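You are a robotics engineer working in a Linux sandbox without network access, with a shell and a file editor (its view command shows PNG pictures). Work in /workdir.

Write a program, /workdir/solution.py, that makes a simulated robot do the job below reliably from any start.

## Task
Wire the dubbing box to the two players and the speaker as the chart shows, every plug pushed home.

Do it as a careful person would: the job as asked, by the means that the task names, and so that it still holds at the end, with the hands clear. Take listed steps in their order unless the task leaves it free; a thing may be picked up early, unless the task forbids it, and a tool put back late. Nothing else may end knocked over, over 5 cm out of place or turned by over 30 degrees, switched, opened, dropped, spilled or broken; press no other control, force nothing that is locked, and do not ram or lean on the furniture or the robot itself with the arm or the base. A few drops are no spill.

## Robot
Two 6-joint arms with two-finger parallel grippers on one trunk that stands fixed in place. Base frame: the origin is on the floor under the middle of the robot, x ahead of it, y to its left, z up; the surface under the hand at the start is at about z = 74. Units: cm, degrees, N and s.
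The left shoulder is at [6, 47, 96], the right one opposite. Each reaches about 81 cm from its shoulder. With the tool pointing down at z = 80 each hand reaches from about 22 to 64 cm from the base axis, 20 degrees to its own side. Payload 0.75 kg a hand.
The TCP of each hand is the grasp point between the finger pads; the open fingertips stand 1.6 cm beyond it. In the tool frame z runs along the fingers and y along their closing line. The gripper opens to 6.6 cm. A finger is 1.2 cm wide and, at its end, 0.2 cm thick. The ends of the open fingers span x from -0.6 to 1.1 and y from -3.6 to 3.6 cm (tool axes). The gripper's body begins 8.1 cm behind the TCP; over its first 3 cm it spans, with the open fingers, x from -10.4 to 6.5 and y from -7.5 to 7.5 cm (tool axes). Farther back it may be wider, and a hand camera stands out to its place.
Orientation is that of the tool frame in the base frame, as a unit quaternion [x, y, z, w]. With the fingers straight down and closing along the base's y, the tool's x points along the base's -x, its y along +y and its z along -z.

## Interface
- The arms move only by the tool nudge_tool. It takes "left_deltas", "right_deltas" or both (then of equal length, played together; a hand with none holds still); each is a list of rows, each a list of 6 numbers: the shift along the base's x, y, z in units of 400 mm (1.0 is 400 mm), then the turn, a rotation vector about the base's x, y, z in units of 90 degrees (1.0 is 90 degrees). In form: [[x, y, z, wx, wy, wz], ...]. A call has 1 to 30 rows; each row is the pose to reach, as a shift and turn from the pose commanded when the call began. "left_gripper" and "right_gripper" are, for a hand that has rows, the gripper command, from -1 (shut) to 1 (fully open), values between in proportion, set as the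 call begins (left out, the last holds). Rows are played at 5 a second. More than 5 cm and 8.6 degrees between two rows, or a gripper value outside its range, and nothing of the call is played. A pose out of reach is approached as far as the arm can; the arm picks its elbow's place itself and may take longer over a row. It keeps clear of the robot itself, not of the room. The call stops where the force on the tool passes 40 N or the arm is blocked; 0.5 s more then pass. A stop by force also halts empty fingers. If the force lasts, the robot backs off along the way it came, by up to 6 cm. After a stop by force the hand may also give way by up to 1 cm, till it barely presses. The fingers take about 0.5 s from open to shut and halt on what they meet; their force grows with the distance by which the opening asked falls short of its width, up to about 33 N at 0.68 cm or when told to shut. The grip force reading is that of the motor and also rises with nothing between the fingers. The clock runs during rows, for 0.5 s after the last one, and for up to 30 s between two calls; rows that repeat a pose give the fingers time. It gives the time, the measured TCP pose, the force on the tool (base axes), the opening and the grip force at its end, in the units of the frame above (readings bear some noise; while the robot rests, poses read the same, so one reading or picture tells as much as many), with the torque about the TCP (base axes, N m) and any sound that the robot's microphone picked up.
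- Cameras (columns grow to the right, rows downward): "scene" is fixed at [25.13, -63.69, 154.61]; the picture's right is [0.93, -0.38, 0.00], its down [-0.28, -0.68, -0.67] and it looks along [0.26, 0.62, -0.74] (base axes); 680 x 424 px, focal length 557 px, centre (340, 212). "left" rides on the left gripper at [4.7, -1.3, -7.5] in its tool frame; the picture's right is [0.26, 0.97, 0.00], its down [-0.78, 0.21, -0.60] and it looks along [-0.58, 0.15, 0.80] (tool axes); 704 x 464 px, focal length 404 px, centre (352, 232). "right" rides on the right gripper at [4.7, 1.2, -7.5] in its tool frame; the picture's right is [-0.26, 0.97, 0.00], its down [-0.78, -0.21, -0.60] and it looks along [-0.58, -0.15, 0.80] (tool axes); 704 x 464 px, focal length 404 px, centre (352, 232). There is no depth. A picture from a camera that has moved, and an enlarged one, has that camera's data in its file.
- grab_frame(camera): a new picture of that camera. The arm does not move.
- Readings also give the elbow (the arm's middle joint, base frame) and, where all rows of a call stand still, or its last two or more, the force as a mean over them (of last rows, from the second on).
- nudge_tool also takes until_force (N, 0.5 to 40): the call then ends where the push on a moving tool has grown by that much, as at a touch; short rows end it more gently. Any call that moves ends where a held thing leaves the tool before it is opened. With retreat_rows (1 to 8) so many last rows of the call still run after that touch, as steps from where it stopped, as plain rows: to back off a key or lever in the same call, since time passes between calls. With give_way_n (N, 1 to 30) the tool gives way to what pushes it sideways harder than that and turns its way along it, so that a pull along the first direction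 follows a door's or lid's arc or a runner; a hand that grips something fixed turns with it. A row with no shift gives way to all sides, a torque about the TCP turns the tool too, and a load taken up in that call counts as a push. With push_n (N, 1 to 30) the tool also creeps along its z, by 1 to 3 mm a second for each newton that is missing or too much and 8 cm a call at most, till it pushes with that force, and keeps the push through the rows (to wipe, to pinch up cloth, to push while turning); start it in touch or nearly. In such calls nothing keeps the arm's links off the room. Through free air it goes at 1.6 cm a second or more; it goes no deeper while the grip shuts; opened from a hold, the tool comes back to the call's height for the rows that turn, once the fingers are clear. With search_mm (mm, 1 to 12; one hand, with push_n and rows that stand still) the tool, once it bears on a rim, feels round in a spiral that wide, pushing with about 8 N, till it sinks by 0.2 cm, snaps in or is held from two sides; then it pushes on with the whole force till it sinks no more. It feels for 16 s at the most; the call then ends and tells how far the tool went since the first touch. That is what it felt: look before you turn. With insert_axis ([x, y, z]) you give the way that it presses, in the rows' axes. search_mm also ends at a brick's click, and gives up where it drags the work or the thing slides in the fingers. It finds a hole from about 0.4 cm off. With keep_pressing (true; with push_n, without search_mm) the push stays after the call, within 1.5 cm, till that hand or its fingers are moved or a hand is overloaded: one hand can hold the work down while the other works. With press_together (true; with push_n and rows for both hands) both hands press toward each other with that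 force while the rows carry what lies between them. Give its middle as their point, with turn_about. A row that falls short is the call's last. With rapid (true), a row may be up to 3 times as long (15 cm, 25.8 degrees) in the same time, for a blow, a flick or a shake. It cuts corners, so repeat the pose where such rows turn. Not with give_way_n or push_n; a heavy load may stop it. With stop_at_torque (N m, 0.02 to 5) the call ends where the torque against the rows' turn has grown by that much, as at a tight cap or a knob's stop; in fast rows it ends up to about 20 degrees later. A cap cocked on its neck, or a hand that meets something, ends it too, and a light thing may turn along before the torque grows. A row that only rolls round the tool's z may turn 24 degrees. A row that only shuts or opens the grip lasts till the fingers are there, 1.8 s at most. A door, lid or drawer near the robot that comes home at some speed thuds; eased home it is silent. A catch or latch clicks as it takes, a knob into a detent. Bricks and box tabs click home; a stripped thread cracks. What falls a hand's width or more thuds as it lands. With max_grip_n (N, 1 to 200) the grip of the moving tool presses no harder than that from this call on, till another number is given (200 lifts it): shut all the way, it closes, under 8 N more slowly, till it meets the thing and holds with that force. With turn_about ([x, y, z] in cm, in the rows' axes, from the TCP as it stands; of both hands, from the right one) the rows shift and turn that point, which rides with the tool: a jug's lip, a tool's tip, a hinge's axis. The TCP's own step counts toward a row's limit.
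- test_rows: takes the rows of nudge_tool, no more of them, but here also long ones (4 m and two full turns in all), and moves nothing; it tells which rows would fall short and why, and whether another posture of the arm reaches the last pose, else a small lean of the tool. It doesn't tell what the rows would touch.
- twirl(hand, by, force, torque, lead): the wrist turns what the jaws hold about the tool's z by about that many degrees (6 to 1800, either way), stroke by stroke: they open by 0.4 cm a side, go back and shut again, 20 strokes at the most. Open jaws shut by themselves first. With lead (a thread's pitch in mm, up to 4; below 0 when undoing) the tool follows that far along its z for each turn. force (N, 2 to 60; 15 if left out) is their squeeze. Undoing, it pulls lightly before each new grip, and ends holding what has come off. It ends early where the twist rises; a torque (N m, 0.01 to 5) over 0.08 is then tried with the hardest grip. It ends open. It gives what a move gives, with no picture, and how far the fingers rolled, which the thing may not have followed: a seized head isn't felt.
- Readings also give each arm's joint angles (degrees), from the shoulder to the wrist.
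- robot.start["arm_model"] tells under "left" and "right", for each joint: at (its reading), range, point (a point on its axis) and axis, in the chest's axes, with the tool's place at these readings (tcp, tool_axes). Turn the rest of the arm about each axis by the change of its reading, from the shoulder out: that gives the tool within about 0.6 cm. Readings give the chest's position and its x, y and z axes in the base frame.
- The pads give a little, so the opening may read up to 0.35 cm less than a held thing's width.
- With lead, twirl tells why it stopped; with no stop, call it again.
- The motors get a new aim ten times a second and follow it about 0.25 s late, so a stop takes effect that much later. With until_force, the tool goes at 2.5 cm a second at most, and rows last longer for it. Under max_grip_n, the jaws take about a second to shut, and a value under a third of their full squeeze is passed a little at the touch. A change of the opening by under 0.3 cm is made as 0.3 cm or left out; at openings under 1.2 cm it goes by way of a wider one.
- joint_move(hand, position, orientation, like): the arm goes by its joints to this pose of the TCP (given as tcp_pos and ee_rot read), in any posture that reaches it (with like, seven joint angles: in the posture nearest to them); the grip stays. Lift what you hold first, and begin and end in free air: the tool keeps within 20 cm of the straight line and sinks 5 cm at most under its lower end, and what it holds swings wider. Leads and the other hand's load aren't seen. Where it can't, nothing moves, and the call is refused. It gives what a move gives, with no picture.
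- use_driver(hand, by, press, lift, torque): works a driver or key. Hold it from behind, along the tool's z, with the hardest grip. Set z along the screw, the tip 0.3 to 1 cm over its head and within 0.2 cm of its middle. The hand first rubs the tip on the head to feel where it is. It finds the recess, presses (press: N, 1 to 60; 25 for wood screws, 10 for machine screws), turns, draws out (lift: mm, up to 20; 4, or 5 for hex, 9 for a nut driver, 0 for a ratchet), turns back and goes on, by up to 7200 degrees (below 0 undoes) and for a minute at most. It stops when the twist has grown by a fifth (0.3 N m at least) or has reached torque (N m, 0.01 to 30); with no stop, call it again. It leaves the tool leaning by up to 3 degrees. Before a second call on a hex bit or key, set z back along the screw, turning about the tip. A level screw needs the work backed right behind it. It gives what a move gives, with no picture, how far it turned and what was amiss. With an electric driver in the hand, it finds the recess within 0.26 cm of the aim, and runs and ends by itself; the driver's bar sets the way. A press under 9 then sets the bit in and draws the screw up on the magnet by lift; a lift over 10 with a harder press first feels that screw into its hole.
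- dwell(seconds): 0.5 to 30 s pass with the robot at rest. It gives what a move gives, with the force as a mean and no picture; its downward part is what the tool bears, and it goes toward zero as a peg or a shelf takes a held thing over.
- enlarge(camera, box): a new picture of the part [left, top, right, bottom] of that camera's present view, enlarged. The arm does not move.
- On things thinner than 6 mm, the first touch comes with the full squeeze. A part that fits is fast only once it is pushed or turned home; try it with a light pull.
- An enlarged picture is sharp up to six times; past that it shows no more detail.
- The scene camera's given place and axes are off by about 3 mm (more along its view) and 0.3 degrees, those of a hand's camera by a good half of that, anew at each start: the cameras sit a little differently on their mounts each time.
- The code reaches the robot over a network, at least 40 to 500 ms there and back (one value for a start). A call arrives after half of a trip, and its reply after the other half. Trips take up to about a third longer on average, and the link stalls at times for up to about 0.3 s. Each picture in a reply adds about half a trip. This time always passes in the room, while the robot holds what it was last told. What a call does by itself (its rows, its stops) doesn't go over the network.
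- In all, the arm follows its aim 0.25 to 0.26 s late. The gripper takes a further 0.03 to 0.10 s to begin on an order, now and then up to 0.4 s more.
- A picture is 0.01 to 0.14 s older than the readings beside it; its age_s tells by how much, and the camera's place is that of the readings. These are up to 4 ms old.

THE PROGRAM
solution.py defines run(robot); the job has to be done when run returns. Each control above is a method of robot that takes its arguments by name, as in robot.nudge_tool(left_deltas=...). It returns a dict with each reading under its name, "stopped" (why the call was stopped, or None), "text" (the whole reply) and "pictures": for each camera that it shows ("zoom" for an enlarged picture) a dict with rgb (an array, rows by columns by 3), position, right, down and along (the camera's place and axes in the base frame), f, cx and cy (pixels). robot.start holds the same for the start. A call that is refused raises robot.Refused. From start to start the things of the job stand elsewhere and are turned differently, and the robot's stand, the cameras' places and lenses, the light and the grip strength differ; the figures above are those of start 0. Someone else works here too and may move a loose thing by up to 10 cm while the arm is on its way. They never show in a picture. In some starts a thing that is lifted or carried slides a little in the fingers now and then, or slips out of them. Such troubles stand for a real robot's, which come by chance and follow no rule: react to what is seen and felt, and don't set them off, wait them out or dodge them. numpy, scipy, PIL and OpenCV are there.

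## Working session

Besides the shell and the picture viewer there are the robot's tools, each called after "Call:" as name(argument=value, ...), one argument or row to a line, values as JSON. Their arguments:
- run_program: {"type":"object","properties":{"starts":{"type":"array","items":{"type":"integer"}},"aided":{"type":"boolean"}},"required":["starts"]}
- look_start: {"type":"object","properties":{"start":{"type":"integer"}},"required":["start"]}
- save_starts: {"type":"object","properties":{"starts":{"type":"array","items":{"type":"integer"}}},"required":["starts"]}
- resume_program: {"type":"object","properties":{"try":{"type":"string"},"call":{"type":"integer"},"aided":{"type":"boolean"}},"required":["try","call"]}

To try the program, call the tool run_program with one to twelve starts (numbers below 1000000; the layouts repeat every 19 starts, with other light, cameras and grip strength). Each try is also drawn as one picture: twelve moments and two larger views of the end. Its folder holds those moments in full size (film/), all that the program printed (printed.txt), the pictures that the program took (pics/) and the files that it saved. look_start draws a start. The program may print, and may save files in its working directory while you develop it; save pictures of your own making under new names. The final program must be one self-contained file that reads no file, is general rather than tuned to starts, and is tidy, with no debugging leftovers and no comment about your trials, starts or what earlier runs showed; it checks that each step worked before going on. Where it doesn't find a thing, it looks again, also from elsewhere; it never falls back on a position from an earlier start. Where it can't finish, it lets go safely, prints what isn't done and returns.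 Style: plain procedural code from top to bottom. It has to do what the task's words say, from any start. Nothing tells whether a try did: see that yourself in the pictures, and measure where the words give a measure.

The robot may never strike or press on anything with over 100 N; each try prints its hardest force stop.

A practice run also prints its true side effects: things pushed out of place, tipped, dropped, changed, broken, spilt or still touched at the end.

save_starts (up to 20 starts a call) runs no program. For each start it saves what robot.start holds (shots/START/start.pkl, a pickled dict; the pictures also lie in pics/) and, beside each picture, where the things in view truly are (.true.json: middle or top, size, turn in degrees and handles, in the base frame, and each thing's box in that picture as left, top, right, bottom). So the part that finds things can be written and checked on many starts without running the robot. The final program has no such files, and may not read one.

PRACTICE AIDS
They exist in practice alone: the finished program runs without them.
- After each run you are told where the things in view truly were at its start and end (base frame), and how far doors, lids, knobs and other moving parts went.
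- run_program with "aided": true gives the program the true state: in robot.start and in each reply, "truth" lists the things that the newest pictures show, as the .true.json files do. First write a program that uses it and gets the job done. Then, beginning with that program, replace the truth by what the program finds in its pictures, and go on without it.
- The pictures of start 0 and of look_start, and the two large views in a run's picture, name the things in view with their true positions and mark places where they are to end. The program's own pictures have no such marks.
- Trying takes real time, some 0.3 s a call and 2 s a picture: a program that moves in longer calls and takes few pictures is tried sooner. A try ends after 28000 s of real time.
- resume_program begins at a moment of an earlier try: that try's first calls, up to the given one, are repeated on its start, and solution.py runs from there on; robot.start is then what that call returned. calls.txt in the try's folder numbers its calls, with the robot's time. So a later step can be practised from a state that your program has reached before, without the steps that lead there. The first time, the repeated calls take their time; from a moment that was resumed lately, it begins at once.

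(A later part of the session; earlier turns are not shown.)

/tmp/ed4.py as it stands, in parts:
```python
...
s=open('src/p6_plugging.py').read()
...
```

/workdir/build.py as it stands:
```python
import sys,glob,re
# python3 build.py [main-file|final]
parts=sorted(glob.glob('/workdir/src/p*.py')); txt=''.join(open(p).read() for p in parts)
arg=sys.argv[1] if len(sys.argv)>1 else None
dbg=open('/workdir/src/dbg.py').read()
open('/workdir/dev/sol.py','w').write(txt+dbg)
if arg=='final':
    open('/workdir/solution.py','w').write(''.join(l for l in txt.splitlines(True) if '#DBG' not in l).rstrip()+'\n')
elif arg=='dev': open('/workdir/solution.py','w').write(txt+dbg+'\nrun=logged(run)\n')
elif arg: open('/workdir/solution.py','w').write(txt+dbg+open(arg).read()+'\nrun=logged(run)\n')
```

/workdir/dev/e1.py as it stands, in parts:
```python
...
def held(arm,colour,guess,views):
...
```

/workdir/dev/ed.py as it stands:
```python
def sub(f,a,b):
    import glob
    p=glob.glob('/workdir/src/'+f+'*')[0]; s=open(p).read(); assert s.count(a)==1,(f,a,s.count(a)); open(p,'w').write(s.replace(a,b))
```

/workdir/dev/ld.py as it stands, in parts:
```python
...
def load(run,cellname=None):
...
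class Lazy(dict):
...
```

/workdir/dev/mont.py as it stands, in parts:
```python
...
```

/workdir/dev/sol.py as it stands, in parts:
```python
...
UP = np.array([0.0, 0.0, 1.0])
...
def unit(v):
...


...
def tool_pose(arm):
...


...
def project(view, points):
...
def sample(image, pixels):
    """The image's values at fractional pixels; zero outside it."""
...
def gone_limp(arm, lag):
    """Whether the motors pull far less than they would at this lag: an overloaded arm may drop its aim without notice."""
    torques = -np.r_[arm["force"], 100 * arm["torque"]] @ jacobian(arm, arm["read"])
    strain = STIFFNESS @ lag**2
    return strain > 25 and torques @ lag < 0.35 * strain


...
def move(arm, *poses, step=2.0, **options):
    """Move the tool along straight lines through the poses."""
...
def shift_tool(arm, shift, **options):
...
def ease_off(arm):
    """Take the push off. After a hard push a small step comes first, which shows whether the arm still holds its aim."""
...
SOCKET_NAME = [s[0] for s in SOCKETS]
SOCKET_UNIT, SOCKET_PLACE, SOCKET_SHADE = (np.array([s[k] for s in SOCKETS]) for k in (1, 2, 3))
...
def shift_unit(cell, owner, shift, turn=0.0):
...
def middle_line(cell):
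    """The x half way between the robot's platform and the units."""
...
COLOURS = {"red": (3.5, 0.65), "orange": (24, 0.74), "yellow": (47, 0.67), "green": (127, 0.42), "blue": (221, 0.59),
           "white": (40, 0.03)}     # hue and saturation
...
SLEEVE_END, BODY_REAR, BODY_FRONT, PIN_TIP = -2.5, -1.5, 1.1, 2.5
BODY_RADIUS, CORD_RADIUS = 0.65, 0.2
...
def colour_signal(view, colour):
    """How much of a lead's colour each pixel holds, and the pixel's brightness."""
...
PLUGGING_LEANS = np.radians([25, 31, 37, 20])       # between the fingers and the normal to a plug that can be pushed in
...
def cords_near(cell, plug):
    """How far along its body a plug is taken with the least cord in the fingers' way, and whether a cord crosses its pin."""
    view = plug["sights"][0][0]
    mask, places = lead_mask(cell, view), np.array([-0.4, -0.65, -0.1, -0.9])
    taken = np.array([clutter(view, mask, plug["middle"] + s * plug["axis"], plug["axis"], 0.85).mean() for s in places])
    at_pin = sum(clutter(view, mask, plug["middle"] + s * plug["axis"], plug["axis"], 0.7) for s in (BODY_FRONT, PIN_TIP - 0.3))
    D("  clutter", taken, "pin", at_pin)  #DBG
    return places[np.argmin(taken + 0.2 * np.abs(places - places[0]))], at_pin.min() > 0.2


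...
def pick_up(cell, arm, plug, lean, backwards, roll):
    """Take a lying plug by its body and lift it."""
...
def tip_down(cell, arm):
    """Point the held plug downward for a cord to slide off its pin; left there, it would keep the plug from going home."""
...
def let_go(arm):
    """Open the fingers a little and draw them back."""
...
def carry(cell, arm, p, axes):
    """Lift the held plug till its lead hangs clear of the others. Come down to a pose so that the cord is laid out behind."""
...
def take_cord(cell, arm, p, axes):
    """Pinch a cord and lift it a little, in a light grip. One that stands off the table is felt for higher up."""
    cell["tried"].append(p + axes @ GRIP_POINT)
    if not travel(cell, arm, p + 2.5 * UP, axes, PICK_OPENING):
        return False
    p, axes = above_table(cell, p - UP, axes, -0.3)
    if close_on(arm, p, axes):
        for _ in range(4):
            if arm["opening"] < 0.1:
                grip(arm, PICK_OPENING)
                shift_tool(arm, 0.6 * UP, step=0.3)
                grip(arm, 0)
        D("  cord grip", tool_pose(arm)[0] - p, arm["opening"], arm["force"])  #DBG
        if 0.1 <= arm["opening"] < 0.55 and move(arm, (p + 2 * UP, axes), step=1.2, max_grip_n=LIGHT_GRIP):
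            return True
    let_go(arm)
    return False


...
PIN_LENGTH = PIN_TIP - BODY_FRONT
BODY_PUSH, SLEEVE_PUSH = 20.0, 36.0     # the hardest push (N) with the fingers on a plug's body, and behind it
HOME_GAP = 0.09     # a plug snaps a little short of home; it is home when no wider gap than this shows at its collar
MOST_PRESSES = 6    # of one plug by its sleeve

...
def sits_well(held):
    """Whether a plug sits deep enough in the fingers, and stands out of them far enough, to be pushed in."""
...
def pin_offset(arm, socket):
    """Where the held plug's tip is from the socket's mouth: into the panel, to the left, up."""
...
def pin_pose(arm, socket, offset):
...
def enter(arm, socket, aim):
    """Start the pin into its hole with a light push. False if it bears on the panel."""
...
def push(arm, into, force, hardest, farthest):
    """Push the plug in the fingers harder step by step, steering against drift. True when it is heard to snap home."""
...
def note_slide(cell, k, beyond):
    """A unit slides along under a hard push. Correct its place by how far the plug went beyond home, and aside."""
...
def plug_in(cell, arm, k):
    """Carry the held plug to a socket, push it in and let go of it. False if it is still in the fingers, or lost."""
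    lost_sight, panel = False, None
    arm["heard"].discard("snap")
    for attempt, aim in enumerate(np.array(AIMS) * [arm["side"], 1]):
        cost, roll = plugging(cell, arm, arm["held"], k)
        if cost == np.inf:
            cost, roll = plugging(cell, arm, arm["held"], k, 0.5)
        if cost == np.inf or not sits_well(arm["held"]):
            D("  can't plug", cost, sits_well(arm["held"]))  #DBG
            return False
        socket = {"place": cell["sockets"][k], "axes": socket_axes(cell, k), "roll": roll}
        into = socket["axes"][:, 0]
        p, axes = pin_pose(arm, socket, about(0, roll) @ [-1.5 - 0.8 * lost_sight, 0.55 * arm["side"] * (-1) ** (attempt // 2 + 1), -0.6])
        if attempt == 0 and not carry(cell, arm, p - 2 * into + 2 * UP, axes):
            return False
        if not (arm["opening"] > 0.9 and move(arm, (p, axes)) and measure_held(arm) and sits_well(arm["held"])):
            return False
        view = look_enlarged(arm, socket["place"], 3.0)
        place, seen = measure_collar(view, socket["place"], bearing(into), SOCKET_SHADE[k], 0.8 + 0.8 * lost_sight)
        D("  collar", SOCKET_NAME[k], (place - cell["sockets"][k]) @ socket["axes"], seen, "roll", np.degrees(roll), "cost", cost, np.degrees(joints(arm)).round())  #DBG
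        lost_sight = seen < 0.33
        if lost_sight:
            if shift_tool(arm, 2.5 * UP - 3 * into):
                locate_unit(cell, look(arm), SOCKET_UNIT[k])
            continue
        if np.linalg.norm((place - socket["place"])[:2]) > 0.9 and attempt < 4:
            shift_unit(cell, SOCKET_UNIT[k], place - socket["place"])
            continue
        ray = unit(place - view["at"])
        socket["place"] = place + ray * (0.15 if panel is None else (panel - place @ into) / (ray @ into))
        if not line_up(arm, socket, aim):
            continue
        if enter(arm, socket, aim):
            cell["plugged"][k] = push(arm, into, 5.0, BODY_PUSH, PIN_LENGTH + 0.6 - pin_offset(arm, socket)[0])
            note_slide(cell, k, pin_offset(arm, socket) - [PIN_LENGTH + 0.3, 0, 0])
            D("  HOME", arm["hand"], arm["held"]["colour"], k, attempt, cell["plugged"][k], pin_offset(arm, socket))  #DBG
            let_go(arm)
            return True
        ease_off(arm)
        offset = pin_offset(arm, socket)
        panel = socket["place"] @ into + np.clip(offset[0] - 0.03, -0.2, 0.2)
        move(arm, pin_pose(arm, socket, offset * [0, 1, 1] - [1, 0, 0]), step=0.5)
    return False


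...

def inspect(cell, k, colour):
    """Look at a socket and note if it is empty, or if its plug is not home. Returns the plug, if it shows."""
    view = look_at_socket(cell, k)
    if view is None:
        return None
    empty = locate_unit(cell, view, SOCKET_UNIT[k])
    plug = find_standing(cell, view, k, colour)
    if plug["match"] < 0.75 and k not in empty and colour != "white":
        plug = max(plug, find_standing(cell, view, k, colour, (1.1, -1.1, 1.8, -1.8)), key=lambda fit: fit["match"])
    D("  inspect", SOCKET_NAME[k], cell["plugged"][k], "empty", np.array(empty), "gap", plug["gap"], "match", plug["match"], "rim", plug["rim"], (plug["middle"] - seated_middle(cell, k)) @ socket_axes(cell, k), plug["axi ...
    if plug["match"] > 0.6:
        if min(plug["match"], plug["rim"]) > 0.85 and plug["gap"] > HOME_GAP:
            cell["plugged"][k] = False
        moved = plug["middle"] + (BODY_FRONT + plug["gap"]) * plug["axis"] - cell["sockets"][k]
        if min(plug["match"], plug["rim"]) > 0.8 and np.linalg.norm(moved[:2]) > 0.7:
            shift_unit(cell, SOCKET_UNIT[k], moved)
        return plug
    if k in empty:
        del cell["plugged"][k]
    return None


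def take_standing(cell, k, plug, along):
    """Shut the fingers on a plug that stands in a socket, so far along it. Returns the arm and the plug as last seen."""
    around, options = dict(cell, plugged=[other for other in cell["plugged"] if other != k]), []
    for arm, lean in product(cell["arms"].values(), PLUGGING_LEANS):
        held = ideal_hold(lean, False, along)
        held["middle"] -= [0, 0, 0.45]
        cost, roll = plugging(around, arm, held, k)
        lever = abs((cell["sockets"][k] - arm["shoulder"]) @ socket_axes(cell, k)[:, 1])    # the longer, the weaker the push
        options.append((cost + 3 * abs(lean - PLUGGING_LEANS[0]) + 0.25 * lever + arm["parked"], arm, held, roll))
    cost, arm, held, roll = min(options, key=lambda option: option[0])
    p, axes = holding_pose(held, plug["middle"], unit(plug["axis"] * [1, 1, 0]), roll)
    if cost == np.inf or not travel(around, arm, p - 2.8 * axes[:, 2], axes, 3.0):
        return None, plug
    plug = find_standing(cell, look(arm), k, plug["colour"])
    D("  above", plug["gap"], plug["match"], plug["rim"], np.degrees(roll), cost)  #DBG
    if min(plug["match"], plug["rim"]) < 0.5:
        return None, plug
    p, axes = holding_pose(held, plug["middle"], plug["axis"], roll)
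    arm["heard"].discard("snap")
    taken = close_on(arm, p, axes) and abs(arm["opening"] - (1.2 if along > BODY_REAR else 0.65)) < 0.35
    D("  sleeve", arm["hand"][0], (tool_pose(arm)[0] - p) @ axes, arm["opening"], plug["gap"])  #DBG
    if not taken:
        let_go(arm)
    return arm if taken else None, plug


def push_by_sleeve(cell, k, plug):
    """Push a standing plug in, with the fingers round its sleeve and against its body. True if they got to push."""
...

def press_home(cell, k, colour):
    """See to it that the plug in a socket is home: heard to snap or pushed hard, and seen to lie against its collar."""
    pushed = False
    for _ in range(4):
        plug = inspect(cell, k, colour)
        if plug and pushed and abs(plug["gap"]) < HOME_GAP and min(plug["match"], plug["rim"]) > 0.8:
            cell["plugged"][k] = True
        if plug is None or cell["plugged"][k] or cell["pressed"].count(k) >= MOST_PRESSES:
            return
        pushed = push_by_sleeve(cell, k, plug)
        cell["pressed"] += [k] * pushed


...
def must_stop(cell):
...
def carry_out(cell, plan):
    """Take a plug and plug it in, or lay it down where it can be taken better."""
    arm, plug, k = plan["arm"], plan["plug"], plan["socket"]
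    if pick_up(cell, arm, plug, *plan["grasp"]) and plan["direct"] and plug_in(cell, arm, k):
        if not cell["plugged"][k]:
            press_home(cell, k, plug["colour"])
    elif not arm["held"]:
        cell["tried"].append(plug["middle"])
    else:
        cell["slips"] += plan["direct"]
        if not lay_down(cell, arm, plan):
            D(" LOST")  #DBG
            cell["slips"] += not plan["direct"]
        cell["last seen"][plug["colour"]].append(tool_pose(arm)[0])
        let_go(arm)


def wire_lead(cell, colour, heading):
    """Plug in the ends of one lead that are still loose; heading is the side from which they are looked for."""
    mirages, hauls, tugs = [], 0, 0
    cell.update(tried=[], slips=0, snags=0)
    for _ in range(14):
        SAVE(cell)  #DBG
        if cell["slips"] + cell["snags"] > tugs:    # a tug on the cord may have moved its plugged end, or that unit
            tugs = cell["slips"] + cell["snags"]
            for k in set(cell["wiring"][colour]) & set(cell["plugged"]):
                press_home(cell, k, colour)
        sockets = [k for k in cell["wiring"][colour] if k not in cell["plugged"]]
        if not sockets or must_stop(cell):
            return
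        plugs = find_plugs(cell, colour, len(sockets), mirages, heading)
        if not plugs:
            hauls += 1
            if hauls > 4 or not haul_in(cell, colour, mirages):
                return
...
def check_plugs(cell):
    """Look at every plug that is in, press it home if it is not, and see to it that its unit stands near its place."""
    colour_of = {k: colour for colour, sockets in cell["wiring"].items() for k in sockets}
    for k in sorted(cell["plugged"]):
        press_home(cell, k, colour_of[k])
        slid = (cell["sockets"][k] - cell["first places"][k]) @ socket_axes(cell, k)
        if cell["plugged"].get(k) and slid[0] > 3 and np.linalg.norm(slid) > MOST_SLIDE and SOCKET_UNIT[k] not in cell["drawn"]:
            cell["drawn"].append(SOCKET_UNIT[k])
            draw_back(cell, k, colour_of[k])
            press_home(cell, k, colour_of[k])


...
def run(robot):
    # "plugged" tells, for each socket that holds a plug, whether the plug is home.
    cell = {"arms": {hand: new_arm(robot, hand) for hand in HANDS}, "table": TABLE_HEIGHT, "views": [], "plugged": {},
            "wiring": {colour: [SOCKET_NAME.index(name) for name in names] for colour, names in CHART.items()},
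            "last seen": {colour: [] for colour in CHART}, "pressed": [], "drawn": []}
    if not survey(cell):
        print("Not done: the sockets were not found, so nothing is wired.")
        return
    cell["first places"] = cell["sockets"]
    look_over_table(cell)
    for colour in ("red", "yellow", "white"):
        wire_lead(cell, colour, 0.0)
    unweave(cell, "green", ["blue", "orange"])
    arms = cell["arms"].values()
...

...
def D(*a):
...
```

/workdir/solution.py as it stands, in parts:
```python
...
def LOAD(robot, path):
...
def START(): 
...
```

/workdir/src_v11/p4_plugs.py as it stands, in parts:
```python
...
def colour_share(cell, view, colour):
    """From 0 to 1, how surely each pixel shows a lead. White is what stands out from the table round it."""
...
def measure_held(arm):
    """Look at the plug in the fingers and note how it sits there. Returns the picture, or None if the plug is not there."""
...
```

```bash
cd /workdir; python3 - <<'E'
import sys; sys.path.insert(0,'dev')
from ed import *
sub('p1', "return strain > 25 and", "return strain > 90 and")
sub('p6', '''        if enter(arm, socket, aim):
            cell["plugged"][k] = push(arm, into, 5.0, BODY_PUSH, PIN_LENGTH + 0.6 - pin_offset(arm, socket)[0])
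            note_slide(cell, k, pin_offset(arm, socket) - [PIN_LENGTH + 0.3, 0, 0])
            D("  HOME", arm["hand"], arm["held"]["colour"], k, attempt, cell["plugged"][k], pin_offset(arm, socket))  #DBG
            let_go(arm)
            return True
        ease_off(arm)
        offset = pin_offset(arm, socket)
        panel = socket["place"] @ into + np.clip(offset[0] - 0.03, -0.2, 0.2)
        move(arm, pin_pose(arm, socket, offset * [0, 1, 1] - [1, 0, 0]), step=0.5)
    return False
''', '''        if not enter(arm, socket, aim):
            ease_off(arm)
            offset = pin_offset(arm, socket)
            move(arm, pin_pose(arm, socket, offset * [0, 1, 1] - [1, 0, 0]), step=0.5)
            D("    back", offset, pin_offset(arm, socket), arm["force"] @ socket["axes"])  #DBG
            if pin_offset(arm, socket)[0] < offset[0] - 0.45:       # else the hole holds the pin after all
                panel = min(socket["place"] @ into + np.clip(offset[0] - 0.03, -0.2, 0.2), place @ into + 0.4)
                continue
        cell["plugged"][k] = push(arm, into, 5.0, BODY_PUSH, PIN_LENGTH + 0.6 - pin_offset(arm, socket)[0])
        note_slide(cell, k, pin_offset(arm, socket) - [PIN_LENGTH + 0.3, 0, 0])
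        D("  HOME", arm["hand"], arm["held"]["colour"], k, attempt, cell["plugged"][k], pin_offset(arm, socket))  #DBG
        let_go(arm)
        return True
    return False
''')
E
sed -n '/^def ideal_hold/,/^def holding_pose/p' src/p5_a_planning.py; grep -n "def lean_of" -A4 src/*.py; nproc; sed -n '/^def measure_collar/,/^def /p' src/p2_sockets.py | head -50
```

```text
def ideal_hold(lean, backwards=False, along=-0.3):
    """A plug's pose in the tool frame when it is taken with this lean, so far along its body."""
    axis = np.array([-np.cos(lean), 0, np.sin(lean)]) * (-1 if backwards else 1)
    return {"middle": GRIP_POINT - along * axis, "axis": axis}


def holding_pose(held, middle, axis, roll):
src/p5_a_planning.py:11:def lean_of(held):
src/p5_a_planning.py-12-    return np.arctan2(held["axis"][2], -held["axis"][0])
src/p5_a_planning.py-13-
src/p5_a_planning.py-14-
src/p5_a_planning.py-15-def ideal_hold(lean, backwards=False, along=-0.3):
2
def measure_collar(view, place, heading, shade, reach=0.8):
    """The exact place of a collar near the given one, and how much of its rim was seen."""
    grey = cv2.GaussianBlur(view["rgb"].astype(np.float32).mean(2), (0, 0), 0.5 + view["f"] / 1200)
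    plane, grain = about(2, heading)[:, 1:].T, 0.025
    ticks = np.arange(-round((reach + 1.0) / grain), round((reach + 1.0) / grain) + 1) * grain
    flat = np.stack(np.meshgrid(ticks, ticks), -1)
    patch = cv2.GaussianBlur(shade * np.log(sample(grey, project(view, place + flat @ plane)) + 12), (0, 0), 1.6)
    slope = np.stack(np.gradient(patch)[::-1], -1)
    slope /= np.linalg.norm(slope, axis=-1, keepdims=True) + 0.015
    middle = slice(len(ticks) // 2 - 40, len(ticks) // 2 + 41)
    radius = np.linalg.norm(flat[middle, middle], axis=-1, keepdims=True) + 1e-9
    ring = np.exp(-((radius - COLLAR_RADIUS) / 0.03) ** 2)
    votes = cv2.matchTemplate(np.float32(slope), np.float32(-flat[middle, middle] / radius * ring / ring.sum()), cv2.TM_CCORR)
    circle = np.r_[ticks[40 + np.array(cv2.minMaxLoc(votes)[3])], COLLAR_RADIUS]
    angles = np.arange(90) * np.pi / 45
    spokes = np.stack([np.cos(angles), np.sin(angles)], 1)
    design = np.c_[spokes, np.ones(len(spokes))]
    steps = np.linspace(-0.12, 0.12, 33)
    for width in (0.06, 0.03, 0.02, 0.015):
        points = place + (circle[:2] + (circle[2] + steps)[:, None, None] * spokes) @ plane
        profile = sample(grey, project(view, points))
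        drop = np.maximum(shade * (profile[:-2] - profile[2:]), 0) ** 2 + 1e-9
        off = steps[1:-1] @ drop / drop.sum(0)
        contrast = shade * np.log((profile[:8].mean(0) + 8) / (profile[-8:].mean(0) + 8))
        weight = (contrast > 0.2) / (1 + (off / width) ** 2) ** 2
        circle += np.linalg.solve((design.T * weight) @ design + 0.1 * np.eye(3), (design.T * weight) @ off)
    seen = np.mean((contrast > 0.2) & (np.abs(off) < 0.02))
    return view["at"] + (place + circle[:2] @ plane - view["at"]) * COLLAR_RADIUS / circle[2], seen
```

```bash
cd /workdir; python3 build.py >/dev/null; cat > dev/hv.py <<'E'
import sys,re,os; sys.path.insert(0,'/workdir/dev')
from ld import *
out=[]
for d in sorted(glob.glob('/workdir/runs/0*_start*')):
    r=os.path.basename(d)
    if not os.path.exists(d+'/log.pkl') or not glob.glob(d+'/cell_*.pkl') or int(r[:3])<int(sys.argv[1]) or int(r[:3])>int(sys.argv[2]): continue
    try: cell,V,log=load(r)
    except Exception as e: print(r,'skip',str(e)[:40]); continue
    L=open(d+'/dbg.txt').read().split('\n'); colour=None; seen=set()
    for i,l in enumerate(L):
        m=re.search(r' PLAN (\w+)',l)
        if m: colour=m.group(1); plan=i
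        m=re.match(r'\[(\d+) .*held \[(.*?)\] lean (\S+) skew (\S+) match (\S+)',l)
        if m and colour and i+1<len(L) and 'collar' in L[i+1] and plan not in seen:
            n=int(m.group(1)); seen.add(plan)
            if n not in V or n+1 not in V: continue
            lean=np.radians(float(m.group(3))); ax=unit([-np.cos(lean),float(m.group(4)),np.sin(lean)])
            vs=[]
            for v in (V[n],V[n+1]):
                v=dict(v); v['arm']={k:v['arm'][k] for k in ('cast','size','eye','hand')}; v.pop('truth',None); vs.append(v)
            out.append(dict(run=r,n=n,views=vs,held=dict(middle=np.array(m.group(2).split(),float),axis=ax,colour=colour,match=float(m.group(5))),socket=re.search(r'collar (\w+ \w+)',L[i+1]).group(1)))
pickle.dump(out,open('/workdir/dev/hv_%s.pkl'%sys.argv[1],'wb')); print(len(out))
E
(python3 dev/hv.py 24 29 &  python3 dev/hv.py 30 55; wait) 2>&1 | tail -8
```

```text
036_start190 skip invalid literal for int() with base 10: 
036_start194 skip invalid literal for int() with base 10: 
036_start195 skip invalid literal for int() with base 10: 
036_start196 skip invalid literal for int() with base 10: 
036_start199 skip invalid literal for int() with base 10: 
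036_start201 skip invalid literal for int() with base 10: 
432
423
```

```bash
cd /workdir && cat > dev/hp.py <<'E'
import sys; sys.path.insert(0,'/workdir/dev')
from ld import *
H=pickle.load(open('/workdir/dev/hv_24.pkl','rb'))+pickle.load(open('/workdir/dev/hv_30.pkl','rb'))
def pin_cover(view, held):
    """profile along pin for each colour"""
    p, axes = view["tool"]
    middle, axis = p + axes @ held["middle"], axes @ held["axis"]
    ahead = (view["at"] - middle) @ axis
    near = view["at"] - middle - ahead * axis
    height = np.linalg.norm(near); near = near / height
    side = np.cross(axis, near)
    # where the sight line over the body's front edge meets the height of a cord on the pin
    first = BODY_FRONT + (BODY_RADIUS - 0.35) * (BODY_FRONT - ahead) / (height - BODY_RADIUS)
    s = first + np.arange(-0.2, 1.7, 0.1)
    pts = middle + s[:, None, None] * axis + 0.35 * near + np.linspace(-0.2, 0.2, 5)[:, None] * side
    pix = project(view, pts)
    body = project(view, middle + np.linspace(-0.5, 0.9, 8)[:, None] * axis + BODY_RADIUS * near)[None]
    out = {}
    for c in COLOURS:
        sig, grey = colour_signal(view, c)
        out[c] = (sample(sig, pix), sample(grey, pix), np.median(sample(sig, body)), np.median(sample(grey, body)))
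    return first, pix, out
if __name__=='__main__':
    R=[]
    for h in H:
        v=Lazy(h['views'][0]); v['rgb']=v['rgb']
        R.append(pin_cover(v,h['held']))
    pickle.dump(R,open('/workdir/dev/hp.pkl','wb'))
    print(np.percentile([r[0] for r in R],[1,50,99]))
E
time python3 dev/hp.py
```

```text
[1.46 1.59 1.92]
real	1m19.677s
user	1m14.257s
sys	0m5.396s
```

```bash
cd /workdir && cat > dev/hq.py <<'E'
import sys; sys.path.insert(0,'/workdir/dev')
from hp import *
R=pickle.load(open('/workdir/dev/hp.pkl','rb'))
def score(h,r):
    best=(0,None,None)
    for c,(sig,grey,bs,bg) in r[2].items():
        if c=='white':
            if h['held']['colour']!='white': continue
            sh=np.clip(sig/(bs+1)/0.25-1,0,1)
        else: sh=np.clip((sig/(grey+6)-0.3)/0.35,0,1)
        prof=sh.mean(1)
        sc=np.convolve(prof[4:14],np.ones(3)/3,'valid').max()
        if sc>best[0]: best=(sc,c,prof)
    return best
S=[score(h,r) for h,r in zip(H,R)]
def sheet(idx,which=0,name='m'):
    T=[]
    for i in idx:
        h=H[i]; v=Lazy(h['views'][which]); im=v['rgb'][:,:,::-1].copy()
        pix=R[i][1]; c=pix[8,2].astype(int)
        im=np.clip(im*(150/np.percentile(im,95)),0,255).astype(np.uint8)
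        for j in (4,13):
            cv2.line(im,tuple(pix[j,0].astype(int)),tuple(pix[j,4].astype(int)),(255,0,255),1)
        im=cv2.copyMakeBorder(im,120,120,120,120,0)[c[1]+10:c[1]+210,c[0]+20:c[0]+220].copy()
        cv2.putText(im,f"{i} {h['run'][:3]}_{h['run'][9:]} {S[i][0]:.2f} {(S[i][1] or '-')[0]}",(2,12),0,0.42,(0,255,255),1); T.append(im)
    while len(T)%8: T.append(T[0]*0)
    cv2.imwrite(f'/workdir/view/{name}.png',np.vstack([np.hstack(T[i:i+8]) for i in range(0,len(T),8)]))
if __name__=='__main__':
    for w in (False,True):
        idx=[i for i in np.argsort([-s[0] for s in S]) if (S[i][1]=='white')==w]
        print(w,len(idx),[round(S[i][0],2) for i in idx[:24]])
    nw=[i for i in np.argsort([-s[0] for s in S]) if S[i][1]!='white'][:16]
    wh=[i for i in np.argsort([-s[0] for s in S]) if S[i][1]=='white']
    sheet(nw+wh[:8]+wh[20::12][:8])
E
python3 dev/hq.py
```

```text
False 735 [np.float64(1.0), np.float64(1.0), np.float64(0.89), np.float64(0.89), np.float64(0.88), np.float64(0.81), np.float64(0.72), np.float64(0.71), np.float64(0.71), np.float64(0.67), np.float64(0.63), np.float64(0.58), np.float64(0.34), np.float64(0.28), np.float64(0.27), np.float64(0.26), np.float64(0.25), np.float64(0.25), np.float64(0.22), np.float64(0.22), np.float64(0.2), np.float64(0.19), np.float64(0.15), np.float64(0.14)]
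True 120 [np.float64(1.0), np.float64(1.0), np.float64(1.0), np.float64(1.0), np.float64(1.0), np.float64(1.0), np.float64(1.0), np.float64(1.0), np.float64(1.0), np.float64(1.0), np.float64(1.0), np.float64(1.0), np.float64(1.0), np.float64(1.0), np.float64(1.0), np.float64(1.0), np.float64(1.0), np.float64(1.0), np.float64(1.0), np.float64(1.0), np.float64(1.0), np.float64(1.0), np.float64(1.0), np.float64(1.0)]
```

View /workdir/view/m.png

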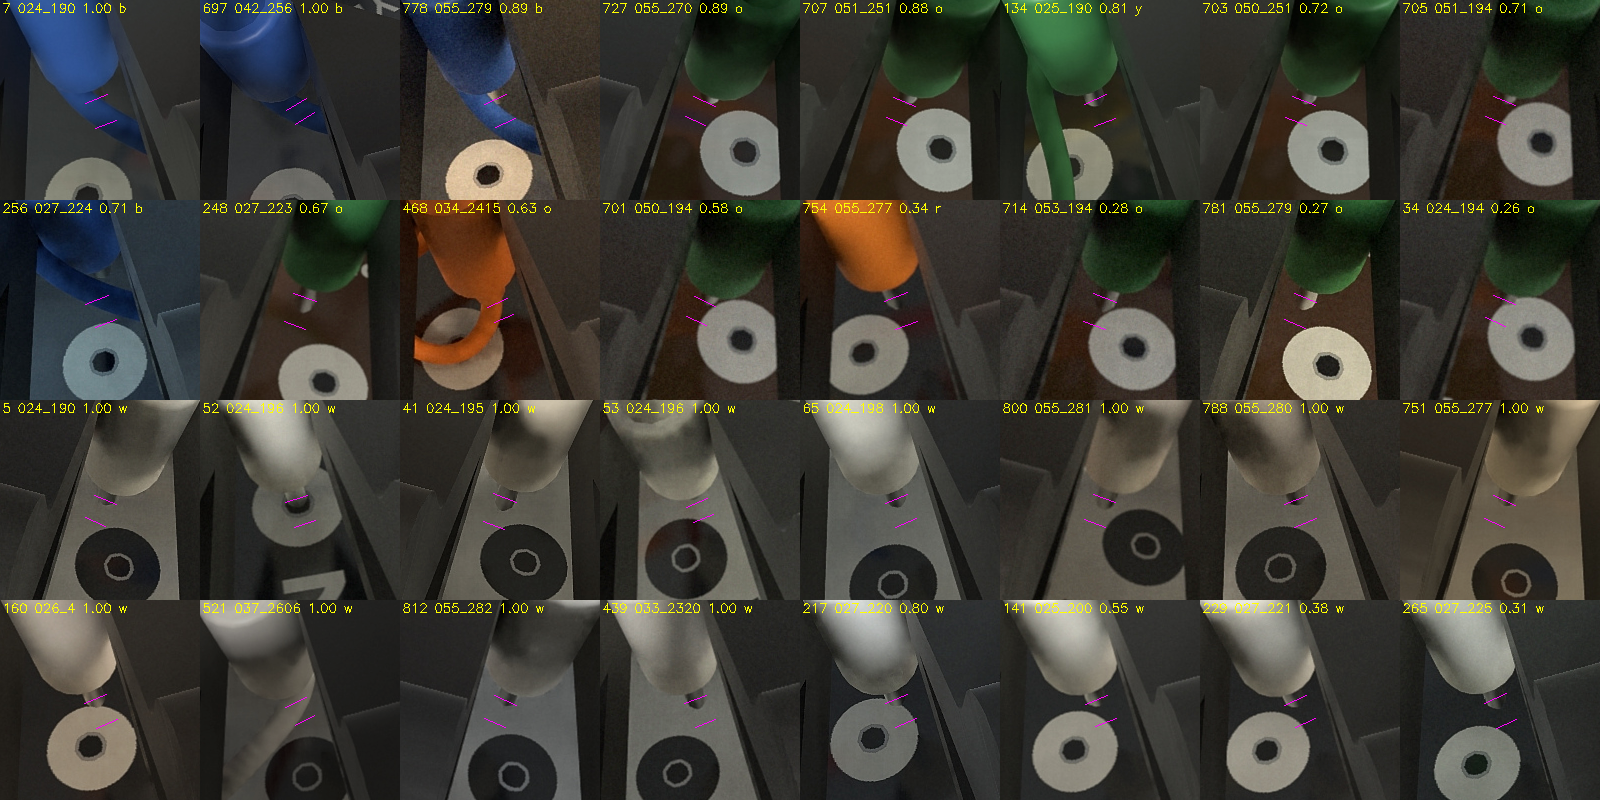

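```bash
cd /workdir; cat > dev/hr.py <<'E'
import sys; sys.path.insert(0,'/workdir/dev')
from hp import *
R=pickle.load(open('/workdir/dev/hp.pkl','rb'))
out=[]
for i,(h,r) in enumerate(zip(H,R)):
    c=h['held']['colour']
    if c=='white': continue
    sig,grey,bs,bg=r[2][c]
    prof=np.clip((sig/(grey+6)-0.3)/0.35,0,1).mean(1)
    out.append((round(float(prof[4:14].mean()),2),round(float(np.convolve(prof[4:14],np.ones(3)/3,'valid').max()),2),i,h['run'],h['n'],c))
for o in sorted(out)[::-1][:12]: print(o)
E
python3 dev/hr.py; grep -h "clutter" runs/055_*/dbg.txt | sed 's/.*pin \[//; s/\]//' | python3 -c "
import sys,numpy as np
a=np.array([[float(x) for x in l.split()] for l in sys.stdin]).min(1); print(len(a),[(t,int((a>t).sum())) for t in (0.02,0.05,0.08,0.1,0.15,0.2)])"; grep -c tipped runs/055_*/dbg.txt | cut -d: -f2 | xargs
```

```text
(0.93, 1.0, 697, '042_start256', 20, 'blue')
(0.86, 1.0, 7, '024_start190', 438, 'blue')
(0.68, 0.89, 778, '055_start279', 499, 'blue')
(0.57, 0.63, 468, '034_start2415', 247, 'orange')
(0.36, 0.71, 256, '027_start224', 366, 'blue')
(0.06, 0.2, 232, '027_start221', 376, 'blue')
(0.02, 0.07, 99, '024_start201', 228, 'yellow')
(0.0, 0.0, 854, '055_start285', 777, 'green')
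(0.0, 0.0, 853, '055_start285', 713, 'green')
(0.0, 0.0, 852, '055_start285', 659, 'orange')
(0.0, 0.0, 851, '055_start285', 603, 'orange')
(0.0, 0.0, 850, '055_start285', 541, 'blue')
191 [(0.02, 48), (0.05, 37), (0.08, 24), (0.1, 19), (0.15, 16), (0.2, 15)]
2 1 0 1 1 0 0 1 1 2 1 2
```

```bash
cd /workdir && sed -n '20,127p' src/p5_a_planning.py
```

```text
def holding_pose(held, middle, axis, roll):
    """The tool pose that gives a held plug this middle and axis, with the hand rolled about the plug."""
    in_tool = unit([0, 1, 0] - held["axis"][1] * held["axis"]) * -np.sign(held["axis"][0])
    in_room = turn_matrix(roll * axis) @ unit(np.cross(UP, axis))
    axes = np.stack([axis, in_room, np.cross(axis, in_room)], 1) @ [held["axis"], in_tool, np.cross(held["axis"], in_tool)]
    return middle - axes @ held["middle"], axes


def above_table(cell, p, axes, gap):
    """The tool pose, raised if need be till the open fingertips are that far above the table."""
    lowest = (p + hand_points(PICK_OPENING)[:8] @ axes.T)[:, 2].min()
    return p + max(cell["table"] + gap - lowest, 0) * UP, axes


def best_roll(cell, arm, held, middle, axis, rolls, price):
    """The cost and the roll of the best way to hold a plug at a pose; price is the cost of a radian's roll, squared."""
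    points, best = hand_points(PICK_OPENING), (np.inf, 0.0)
    for roll in sorted(np.radians(rolls), key=abs):
        if price * roll**2 < best[0]:
            p, axes = holding_pose(held, middle, axis, roll)
            cost = price * roll**2 + 0.5 * awkwardness(cell, arm, p - 2 * axis + 2 * UP, axes)
            if cost < best[0]:
                best = min(best, (cost + awkwardness(cell, arm, p, axes, points), roll))
    return best


def picking(cell, arm, held, plug, steepest=14):
    return best_roll(cell, arm, held, plug["middle"], plug["axis"], range(-steepest, steepest + 1, 7), 40)


def plugging(cell, arm, held, k, short=0.0):
    """Cost and roll for a plug that is so far short of home. One that is held near its front only goes part of the way."""
    into, short = socket_axes(cell, k)[:, 0], short + max((GRIP_POINT - held["middle"]) @ held["axis"] + 0.35, 0)
    return best_roll(cell, arm, held, seated_middle(cell, k) - short * into, into, range(-45, 46, 5), 3)


def tries(cell, spot):
    """How often something has been tried at a spot."""
    return sum(np.linalg.norm((spot - other)[:2]) < 2 for other in cell["tried"])


def plan_move(cell, plugs, sockets, takers=HANDS):
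    """Choose the plug to take next, the arm and grasp for it, and its socket.

    Where the arm that can reach a socket can't take the plug as it lies, the plug is first laid down elsewhere."""
    arms = cell["arms"].values()
    goals = [{"cost": plugging(cell, arm, ideal_hold(lean), k)[0] + 3 * abs(lean - PLUGGING_LEANS[0]),
              "plugger": arm, "lean": lean, "socket": k} for arm, lean, k in product(arms, PLUGGING_LEANS, sockets)]
    goals = [goal for goal in goals if goal["cost"] < min(g["cost"] for g in goals if g["socket"] == goal["socket"]) + 3]
    plans = []
    for plug in plugs if goals else []:
        def far(goal):
            return 0.02 * np.linalg.norm(plug["middle"] - cell["sockets"][goal["socket"]])

        options = []
        for goal in goals:
            cost, roll = picking(cell, goal["plugger"], ideal_hold(goal["lean"]), plug)
            cost += 0.5 * goal["plugger"]["parked"] if goal["plugger"]["hand"] in takers else np.inf
            options.append(dict(goal, cost=goal["cost"] + far(goal) + cost, arm=goal["plugger"], direct=True,
                                grasp=(goal["lean"], False, roll)))
        if min(option["cost"] for option in options) == np.inf:
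            goal = min(goals, key=lambda goal: goal["cost"] + 4 * far(goal))
            for hand, lean, backwards in product(takers, np.r_[PLUGGING_LEANS, OTHER_LEANS], (False, True)):
                arm = cell["arms"][hand]
                cost, roll = picking(cell, arm, ideal_hold(lean, backwards), plug, 28)
                options.append(dict(goal, cost=cost + abs(lean - 0.4) + 2 * backwards + 3 + 9 * (arm is goal["plugger"]),
                                    arm=arm, direct=False, grasp=(lean, backwards, roll)))
        plan = dict(min(options, key=lambda option: option["cost"]), plug=plug)
        plan["cost"] += 10 * (1 - plug["sureness"]) + 8 * tries(cell, plug["middle"])
        plans.append(plan)
    return min(plans, key=lambda plan: plan["cost"], default=None)


def slack(cell, colour, spot):
    """How much of a lead's cord is left over when it runs straight from its plugged end to a spot."""
    ends = [seated_middle(cell, k) + SLEEVE_END * socket_axes(cell, k)[:, 0]
            for k in cell["wiring"][colour] if k in cell["plugged"]]
    return min([CORD_LENGTH[colour] - np.linalg.norm(spot - end) for end in ends], default=np.inf)


def plan_laying(cell, arm, plan):
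    """The tool pose that lays the held plug down at a free place, for the plugging arm to take it from there."""
    colour, origin = plan["plug"]["colour"], plan["plug"]["middle"]
    others = [spot for spots in cell["last seen"].values() for spot in spots]
    options = []
    for x, y, heading in product(middle_line(cell) + np.arange(-9, 10, 3), range(-30, 31, 4), np.radians(range(-90, 91, 30))):
        spot = np.array([x, y, cell["table"] + BODY_RADIUS])
        trailing = unit(spot - origin + 6 * plan["plug"]["axis"])
        cost = 0.02 * np.linalg.norm(spot - origin) + 0.05 * np.linalg.norm(spot - cell["sockets"][plan["socket"]])
        cost += 0.25 * max(18 - clearance(cell, spot), 0) + 0.8 * (1 - trailing @ level(heading))
        cost += 0.7 * max(8 - slack(cell, colour, spot + SLEEVE_END * level(heading)), 0)
        options.append((cost + sum(0.6 * max(8 - np.linalg.norm(spot - other), 0) for other in others), spot, heading))
    best = (np.inf, None)
    for cost, spot, heading in sorted(options, key=lambda option: option[0]):
        if cost > best[0] - 0.3:
            break
        laying, roll = best_roll(cell, arm, arm["held"], spot, level(heading), range(-36, 37, 12), 3)
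        cost += laying
        for swing, weight in ((0, 0.6), (0.6, 0.25), (-0.6, 0.25)):
            if cost < best[0]:
                taking = picking(cell, plan["plugger"], ideal_hold(plan["lean"]), {"middle": spot, "axis": level(heading + swing)})
                cost += weight * (min(taking[0], 6) if swing else taking[0])
        if cost < best[0]:
            best = (cost, holding_pose(arm["held"], spot, level(heading), roll))
            chosen = (*spot[:2], np.degrees(heading), np.degrees(roll))  #DBG
    if best[1] is not None: D("  lay at", np.array(chosen), "cost", best[0])  #DBG
    return best[1]
```

```bash
cd /workdir && python3 - <<'E'
import sys; sys.path.insert(0,'dev')
from ed import *
# cord over the pin, seen before the socket
s=open('src/p4_plugs.py').read()
s+='''

def cord_over_pin(cell, view, held):
    """Whether the held plug's own cord shows across its pin. A white one can't be told from a light panel or collar."""
    p, axes = view["tool"]
    front, axis = p + axes @ (held["middle"] + BODY_FRONT * held["axis"]), axes @ held["axis"]
    behind = (front - view["at"]) @ axis
    near = view["at"] - front + behind * axis
    hidden = 0.3 * behind / (np.linalg.norm(near) - BODY_RADIUS)       # so much of the pin's top lies behind the body
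    along, aside = np.meshgrid(hidden + np.linspace(0.2, 1.1, 10), np.linspace(-0.2, 0.2, 5))
    points = front + 0.35 * unit(near) + along[..., None] * axis + aside[..., None] * unit(np.cross(axis, near))
    return held["colour"] != "white" and sample(colour_share(cell, view, held["colour"]), project(view, points)).mean() > 0.2
'''
open('src/p4_plugs.py','w').write(s)
sub('p5_c', "at_pin.min() > 0.2", "at_pin.min() > 0.08")
sub('p6', "    lost_sight, panel = False, None\n", "    away, lost_sight, panel = True, False, None\n")
sub('p6', '''        if attempt == 0 and not carry(cell, arm, p - 2 * into + 2 * UP, axes):
            return False
        if not (arm["opening"] > 0.9 and move(arm, (p, axes)) and measure_held(arm) and sits_well(arm["held"])):
            return False
''', '''        if away and not carry(cell, arm, p - 2 * into + 2 * UP, axes):
            return False
        view = arm["opening"] > 0.9 and move(arm, (p, axes)) and measure_held(arm)
        if not (view and sits_well(arm["held"])):
            return False
        away = attempt < 2 and cord_over_pin(cell, view, arm["held"])
        if away:
            D("  CORD OVER PIN")  #DBG
            shift_tool(arm, 3 * UP - 4 * into)
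            tip_down(cell, arm)
            continue
''')
sub('p6', "MOST_PRESSES = 6    # of one plug by its sleeve", "MOST_PRESSES = 3    # of a plug by its sleeve, before it is pulled out and plugged in anew")
sub('p6', '''def inspect(cell, k, colour):
    """Look at a socket and note if it is empty, or if its plug is not home. Returns the plug, if it shows."""''',
'''def gap_closed(cell, k, plug):
    """Whether a plug is seen to lie against its collar. A slight gap that hard pushes leave is the camera's own error."""
    return plug["gap"] < HOME_GAP + 0.025 * min(cell["presses"][k], 2)


def inspect(cell, k, colour):
    """Look at a socket and note if it is empty, or holds a plug that is not home. Returns the plug, if it shows."""''')
sub('p6', '''SOCKET_NAME[k], cell["plugged"][k], "empty"''', '''SOCKET_NAME[k], cell["plugged"].get(k), "empty"''')
sub('p6', '''    if plug["match"] > 0.6:
        if min(plug["match"], plug["rim"]) > 0.85 and plug["gap"] > HOME_GAP:
            cell["plugged"][k] = False
        moved = plug["middle"] + (BODY_FRONT + plug["gap"]) * plug["axis"] - cell["sockets"][k]
        if min(plug["match"], plug["rim"]) > 0.8 and np.linalg.norm(moved[:2]) > 0.7:
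            shift_unit(cell, SOCKET_UNIT[k], moved)
        return plug
    if k in empty:
        del cell["plugged"][k]
    return None
''', '''    clearness = min(plug["match"], plug["rim"])
    if clearness > 0.8:
        cell["plugged"][k] = cell["plugged"].get(k, False) and (clearness < 0.85 or gap_closed(cell, k, plug))
        moved = plug["middle"] + (BODY_FRONT + plug["gap"]) * plug["axis"] - cell["sockets"][k]
        if np.linalg.norm(moved[:2]) > 0.7:
            shift_unit(cell, SOCKET_UNIT[k], moved)
    if plug["match"] > 0.6 and k in cell["plugged"]:
        return plug
    if k in empty:
        cell["plugged"].pop(k, None)
    return None
''')
sub('p6', '''    if not taken:
        let_go(arm)
    return arm if taken else None, plug
''', '''    if not taken:
        let_go(arm)
        return None, plug
    arm["held"] = dict(held, colour=plug["colour"])
    return arm, plug
''')
sub('p6', '''def press_home(cell, k, colour):''', '''def pull_out(cell, k, plug):
    """Pull a plug out of its socket and let any cord slide off its pin. Returns the arm that then holds it."""
    arm, plug = take_standing(cell, k, plug, -0.6)
    if arm:
        before, out = tool_pose(arm)[0], -unit(plug["axis"] * [1, 1, 0])
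        push(arm, out, 5.0, BODY_PUSH, PIN_LENGTH + 0.3)
        D("  pulled", tool_pose(arm)[0] - before, arm["heard"], arm["opening"])  #DBG
        if (tool_pose(arm)[0] - before) @ out > PIN_LENGTH and shift_tool(arm, 1.5 * out, step=0.5) and measure_held(arm):
            del cell["plugged"][k]
            shift_tool(arm, 3 * UP + 3 * out)
            tip_down(cell, arm)
            return arm
        let_go(arm)
    return None


def press_home(cell, k, colour):''')
sub('p6', '''    for _ in range(4):
        plug = inspect(cell, k, colour)
        if plug and pushed and abs(plug["gap"]) < HOME_GAP and min(plug["match"], plug["rim"]) > 0.8:
            cell["plugged"][k] = True
        if plug is None or cell["plugged"][k] or cell["pressed"].count(k) >= MOST_PRESSES:
            return
        pushed = push_by_sleeve(cell, k, plug)
        cell["pressed"] += [k] * pushed''', '''    for _ in range(MOST_PRESSES + 1):
        plug = inspect(cell, k, colour)
        if plug and pushed and gap_closed(cell, k, plug) and plug["gap"] > -0.12 and min(plug["match"], plug["rim"]) > 0.8:
            cell["plugged"][k] = True
        if plug is None or cell["plugged"][k] or cell["presses"][k] >= MOST_PRESSES:
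            return
        pushed = push_by_sleeve(cell, k, plug)
        cell["presses"][k] += pushed''')
sub('p6', '''        cell["plugged"][k] = push(arm, into, 5.0, BODY_PUSH, PIN_LENGTH + 0.6 - pin_offset(arm, socket)[0])
''', '''        cell["plugged"][k] = push(arm, into, 5.0, BODY_PUSH, PIN_LENGTH + 0.6 - pin_offset(arm, socket)[0])
        cell["presses"][k] = 0
''')
sub('p7', '''    if pick_up(cell, arm, plug, *plan["grasp"]) and plan["direct"] and plug_in(cell, arm, k):''',
 '''    if (arm["held"] or pick_up(cell, arm, plug, *plan["grasp"])) and plan["direct"] and plug_in(cell, arm, k):''')
sub('p7', '''def wire_lead(cell, colour, heading):''', '''def plug_anew(cell, k, colour):
    """Pull out a plug that pressing doesn't get home and plug it in again: a cord may be trapped behind its body."""
    plug = inspect(cell, k, colour)
    arm = plug and pull_out(cell, k, plug)
    if arm:
        spot = np.array([middle_line(cell), plug["middle"][1], cell["table"] + BODY_RADIUS])
        cell["last seen"][colour].append(spot)
        carry_out(cell, {"plug": dict(plug, middle=spot), "socket": k, "arm": arm, "plugger": arm, "direct": True,
                         "lean": PLUGGING_LEANS[0], "grasp": (PLUGGING_LEANS[0], False, 0.0)})


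def wire_lead(cell, colour, heading):''')
sub('p7', '''        if cell["slips"] + cell["snags"] > tugs:    # a tug on the cord may have moved its plugged end, or that unit
            tugs = cell["slips"] + cell["snags"]
            for k in set(cell["wiring"][colour]) & set(cell["plugged"]):
''', '''        if cell["slips"] + cell["snags"] > tugs:    # a tug may have moved a plugged end or a unit, or left a plug standing
            tugs = cell["slips"] + cell["snags"]
            for k in cell["wiring"][colour]:
''')
sub('p7', '''    """Look at every plug that is in, press it home if it is not, and see to it that its unit stands near its place."""
    colour_of = {k: colour for colour, sockets in cell["wiring"].items() for k in sockets}
    for k in sorted(cell["plugged"]):
        press_home(cell, k, colour_of[k])
''', '''    """Look at every socket, get its plug home if it is not, and see to it that its unit stands near its place."""
    colour_of = {k: colour for colour, sockets in cell["wiring"].items() for k in sockets}
    for k in sorted(colour_of):
        press_home(cell, k, colour_of[k])
        if k in cell["plugged"] and not cell["plugged"][k] and cell["presses"][k] >= MOST_PRESSES and not must_stop(cell):
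            plug_anew(cell, k, colour_of[k])
''')
sub('p7', '''"pressed": [], "drawn": []}''', '''"presses": [0] * len(SOCKET_NAME), "drawn": []}''')
E
python3 build.py; python3 dev/lint.py; cat dev/e21.py; ls runs/055_start279/cell_* | xargs -n1 basename | xargs
```

```text
unused ['KEEP', 'LOAD', 'START']
lines 2052 longest 228

def run(robot):
    cell = LOAD(robot, "052_start194/cell_68.pkl")
    for arm in cell["arms"].values(): arm["aim"] = arm["read"]
    cell["arms"]["left"]["parked"] = False
    shift_unit(cell, 0, [5.26, 1.24, 0]); cell["plugged"] = {}; cell["drawn"] = [0]
    wire_lead(cell, "green", 0.0)
    check_plugs(cell)
    D("END", cell["plugged"], cell["pressed"])
cell_1023.pkl cell_1049.pkl cell_121.pkl cell_158.pkl cell_216.pkl cell_275.pkl cell_316.pkl cell_381.pkl cell_394.pkl cell_414.pkl cell_451.pkl cell_467.pkl cell_48.pkl cell_483.pkl cell_609.pkl cell_628.pkl cell_689.pkl cell_731.pkl cell_772.pkl cell_82.pkl cell_825.pkl cell_843.pkl cell_881.pkl cell_944.pkl cell_970.pkl cell_996.pkl
```

```bash
cd /workdir && python3 - <<'E'
import sys; sys.path.insert(0,'dev')
from ed import *
sub('p6', '''        before, out = tool_pose(arm)[0], -unit(plug["axis"] * [1, 1, 0])
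''', '''        cell["presses"][k] = 0
        before, out = tool_pose(arm)[0], -unit(plug["axis"] * [1, 1, 0])
''')
E
grep -n "PLAN white" runs/055_start276/dbg.txt | cut -c1-120 | head -4; ls runs/055_start276/cell_* | xargs -n1 basename | sed 's/[^0-9]//g' | sort -n | xargs; sed -n '483,484p;881,882p' runs/055_start279/calls.txt | cut -c1-120; cat build.py | head -30
```

```text
178:[251 359s]  PLAN white right direct port 2 [25. 0. 0.] 1.04
234:[315 450s]  PLAN white left direct tape LEFT [37. 0. 0.] 3.01
364:[562 786s]  PLAN white left direct tape LEFT [31. 0. -7.] 3.73
372:[621 877s]  PLAN white left direct tape LEFT [20. 0. -7.] 12.88
47 81 127 197 247 309 441 520 565 615 631 656 677 697 715 725
483 852.3 s nudge_tool
484 856.1 s nudge_tool
881 1559.2 s nudge_tool
882 1562.5 s nudge_tool
import sys,glob,re
# python3 build.py [main-file|final]
parts=sorted(glob.glob('/workdir/src/p*.py')); txt=''.join(open(p).read() for p in parts)
arg=sys.argv[1] if len(sys.argv)>1 else None
dbg=open('/workdir/src/dbg.py').read()
open('/workdir/dev/sol.py','w').write(txt+dbg)
if arg=='final':
    open('/workdir/solution.py','w').write(''.join(l for l in txt.splitlines(True) if '#DBG' not in l).rstrip()+'\n')
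elif arg=='dev': open('/workdir/solution.py','w').write(txt+dbg+'\nrun=logged(run)\n')
elif arg: open('/workdir/solution.py','w').write(txt+dbg+open(arg).read()+'\nrun=logged(run)\n')
```

```bash
cd /workdir && cat > dev/e22.py <<'E'

def _load(robot, path):
    cell = LOAD(robot, path); cell["presses"] = [min(cell["pressed"].count(k), 3) for k in range(12)]
    return cell
def run(robot):
    global cords_near
    if START() == 276:
        cell = _load(robot, "055_start276/cell_309.pkl")
        wire_lead(cell, "white", 0.0)
    elif robot.start["clock"] < 1000:
        cell = _load(robot, "055_start279/cell_483.pkl")
        old = cords_near
        cords_near = lambda cell, plug: (old(cell, plug)[0], False)
        wire_lead(cell, "blue", 0.0)
        press_home(cell, 10, "blue")
    else:
        cell = _load(robot, "055_start279/cell_881.pkl")
        cell.update(tried=[], slips=0, snags=0)
        plug_anew(cell, 10, "blue")
        press_home(cell, 10, "blue")
    D("END", cell["plugged"], cell["presses"])
E
python3 build.py dev/e22.py
```

```text
(no output)
```

Call:
resume_program(
  try="055_start279",
  call=881,
)

```text
start 279: the program ran to its end; ended at 1631 s after 44 calls; force stops 4, the hardest at 44 N; side effects: none; picture: runs/056_start279/film.png
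truly, at the start (base frame, cm): green lead middle [22.2, -5.2, 74.3]; green plug middle [19.2, 16.0, 74.6], turned 5.0 degrees; green plug middle [23.1, 16.2, 74.6], turned 4.0 degrees; white lead middle [22.6, -47.8, 74.3]; white plug middle [22.8, -33.9, 74.6], turned -7.0 degrees; white plug middle [26.8, -34.4, 74.6], turned -8.0 degrees; red lead middle [43.8, -44.9, 74.3]; red plug middle [37.4, -37.5, 74.8], turned 36.0 degrees; red plug middle [41.0, -36.1, 74.9], turned 34.0 degrees; yellow lead middle [38.6, -29.5, 74.4]; yellow plug middle [31.3, -23.0, 74.6], turned 36.0 degrees; yellow plug middle [34.5, -20.7, 74.6], turned 36.0 degrees; blue lead middle [41.2, 11.9, 74.3]; blue plug middle [39.4, 26.0, 74.6], turned 0.0 degrees; orange lead middle [40.8, 11.9, 74.5]; orange plug middle [30.5, 28.0, 74.6], turned 27.0 degrees
truly, at the end (base frame, cm): green lead middle [38.9, -2.0, 76.0]; green plug middle [50.0, -16.5, 78.2], turned 88.0 degrees; green plug middle [50.0, 19.8, 78.2], turned -89.0 degrees; white lead middle [38.4, -0.8, 75.3]; red lead middle [41.5, -3.5, 76.7]; yellow lead middle [45.6, -37.1, 76.1]; yellow plug middle [49.9, -38.0, 78.2], turned -90.0 degrees; yellow plug middle [50.0, -28.5, 78.2], turned -88.0 degrees; blue lead middle [42.6, -36.1, 76.6]; blue plug middle [50.0, -24.5, 78.2], turned -88.0 degrees; blue plug middle [50.0, -42.5, 78.3], turned 91.0 degrees; orange lead middle [37.8, -36.6, 75.6]; orange plug middle [49.9, -47.0, 78.2], turned -91.0 degrees; orange plug middle [50.0, -20.5, 78.2], turned -90.0 degrees; video player middle [59.6, -48.0, 79.3], turned -90.0 degrees; dubbing box middle [59.6, -18.5, 78.5], turned -90.0 degrees
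```

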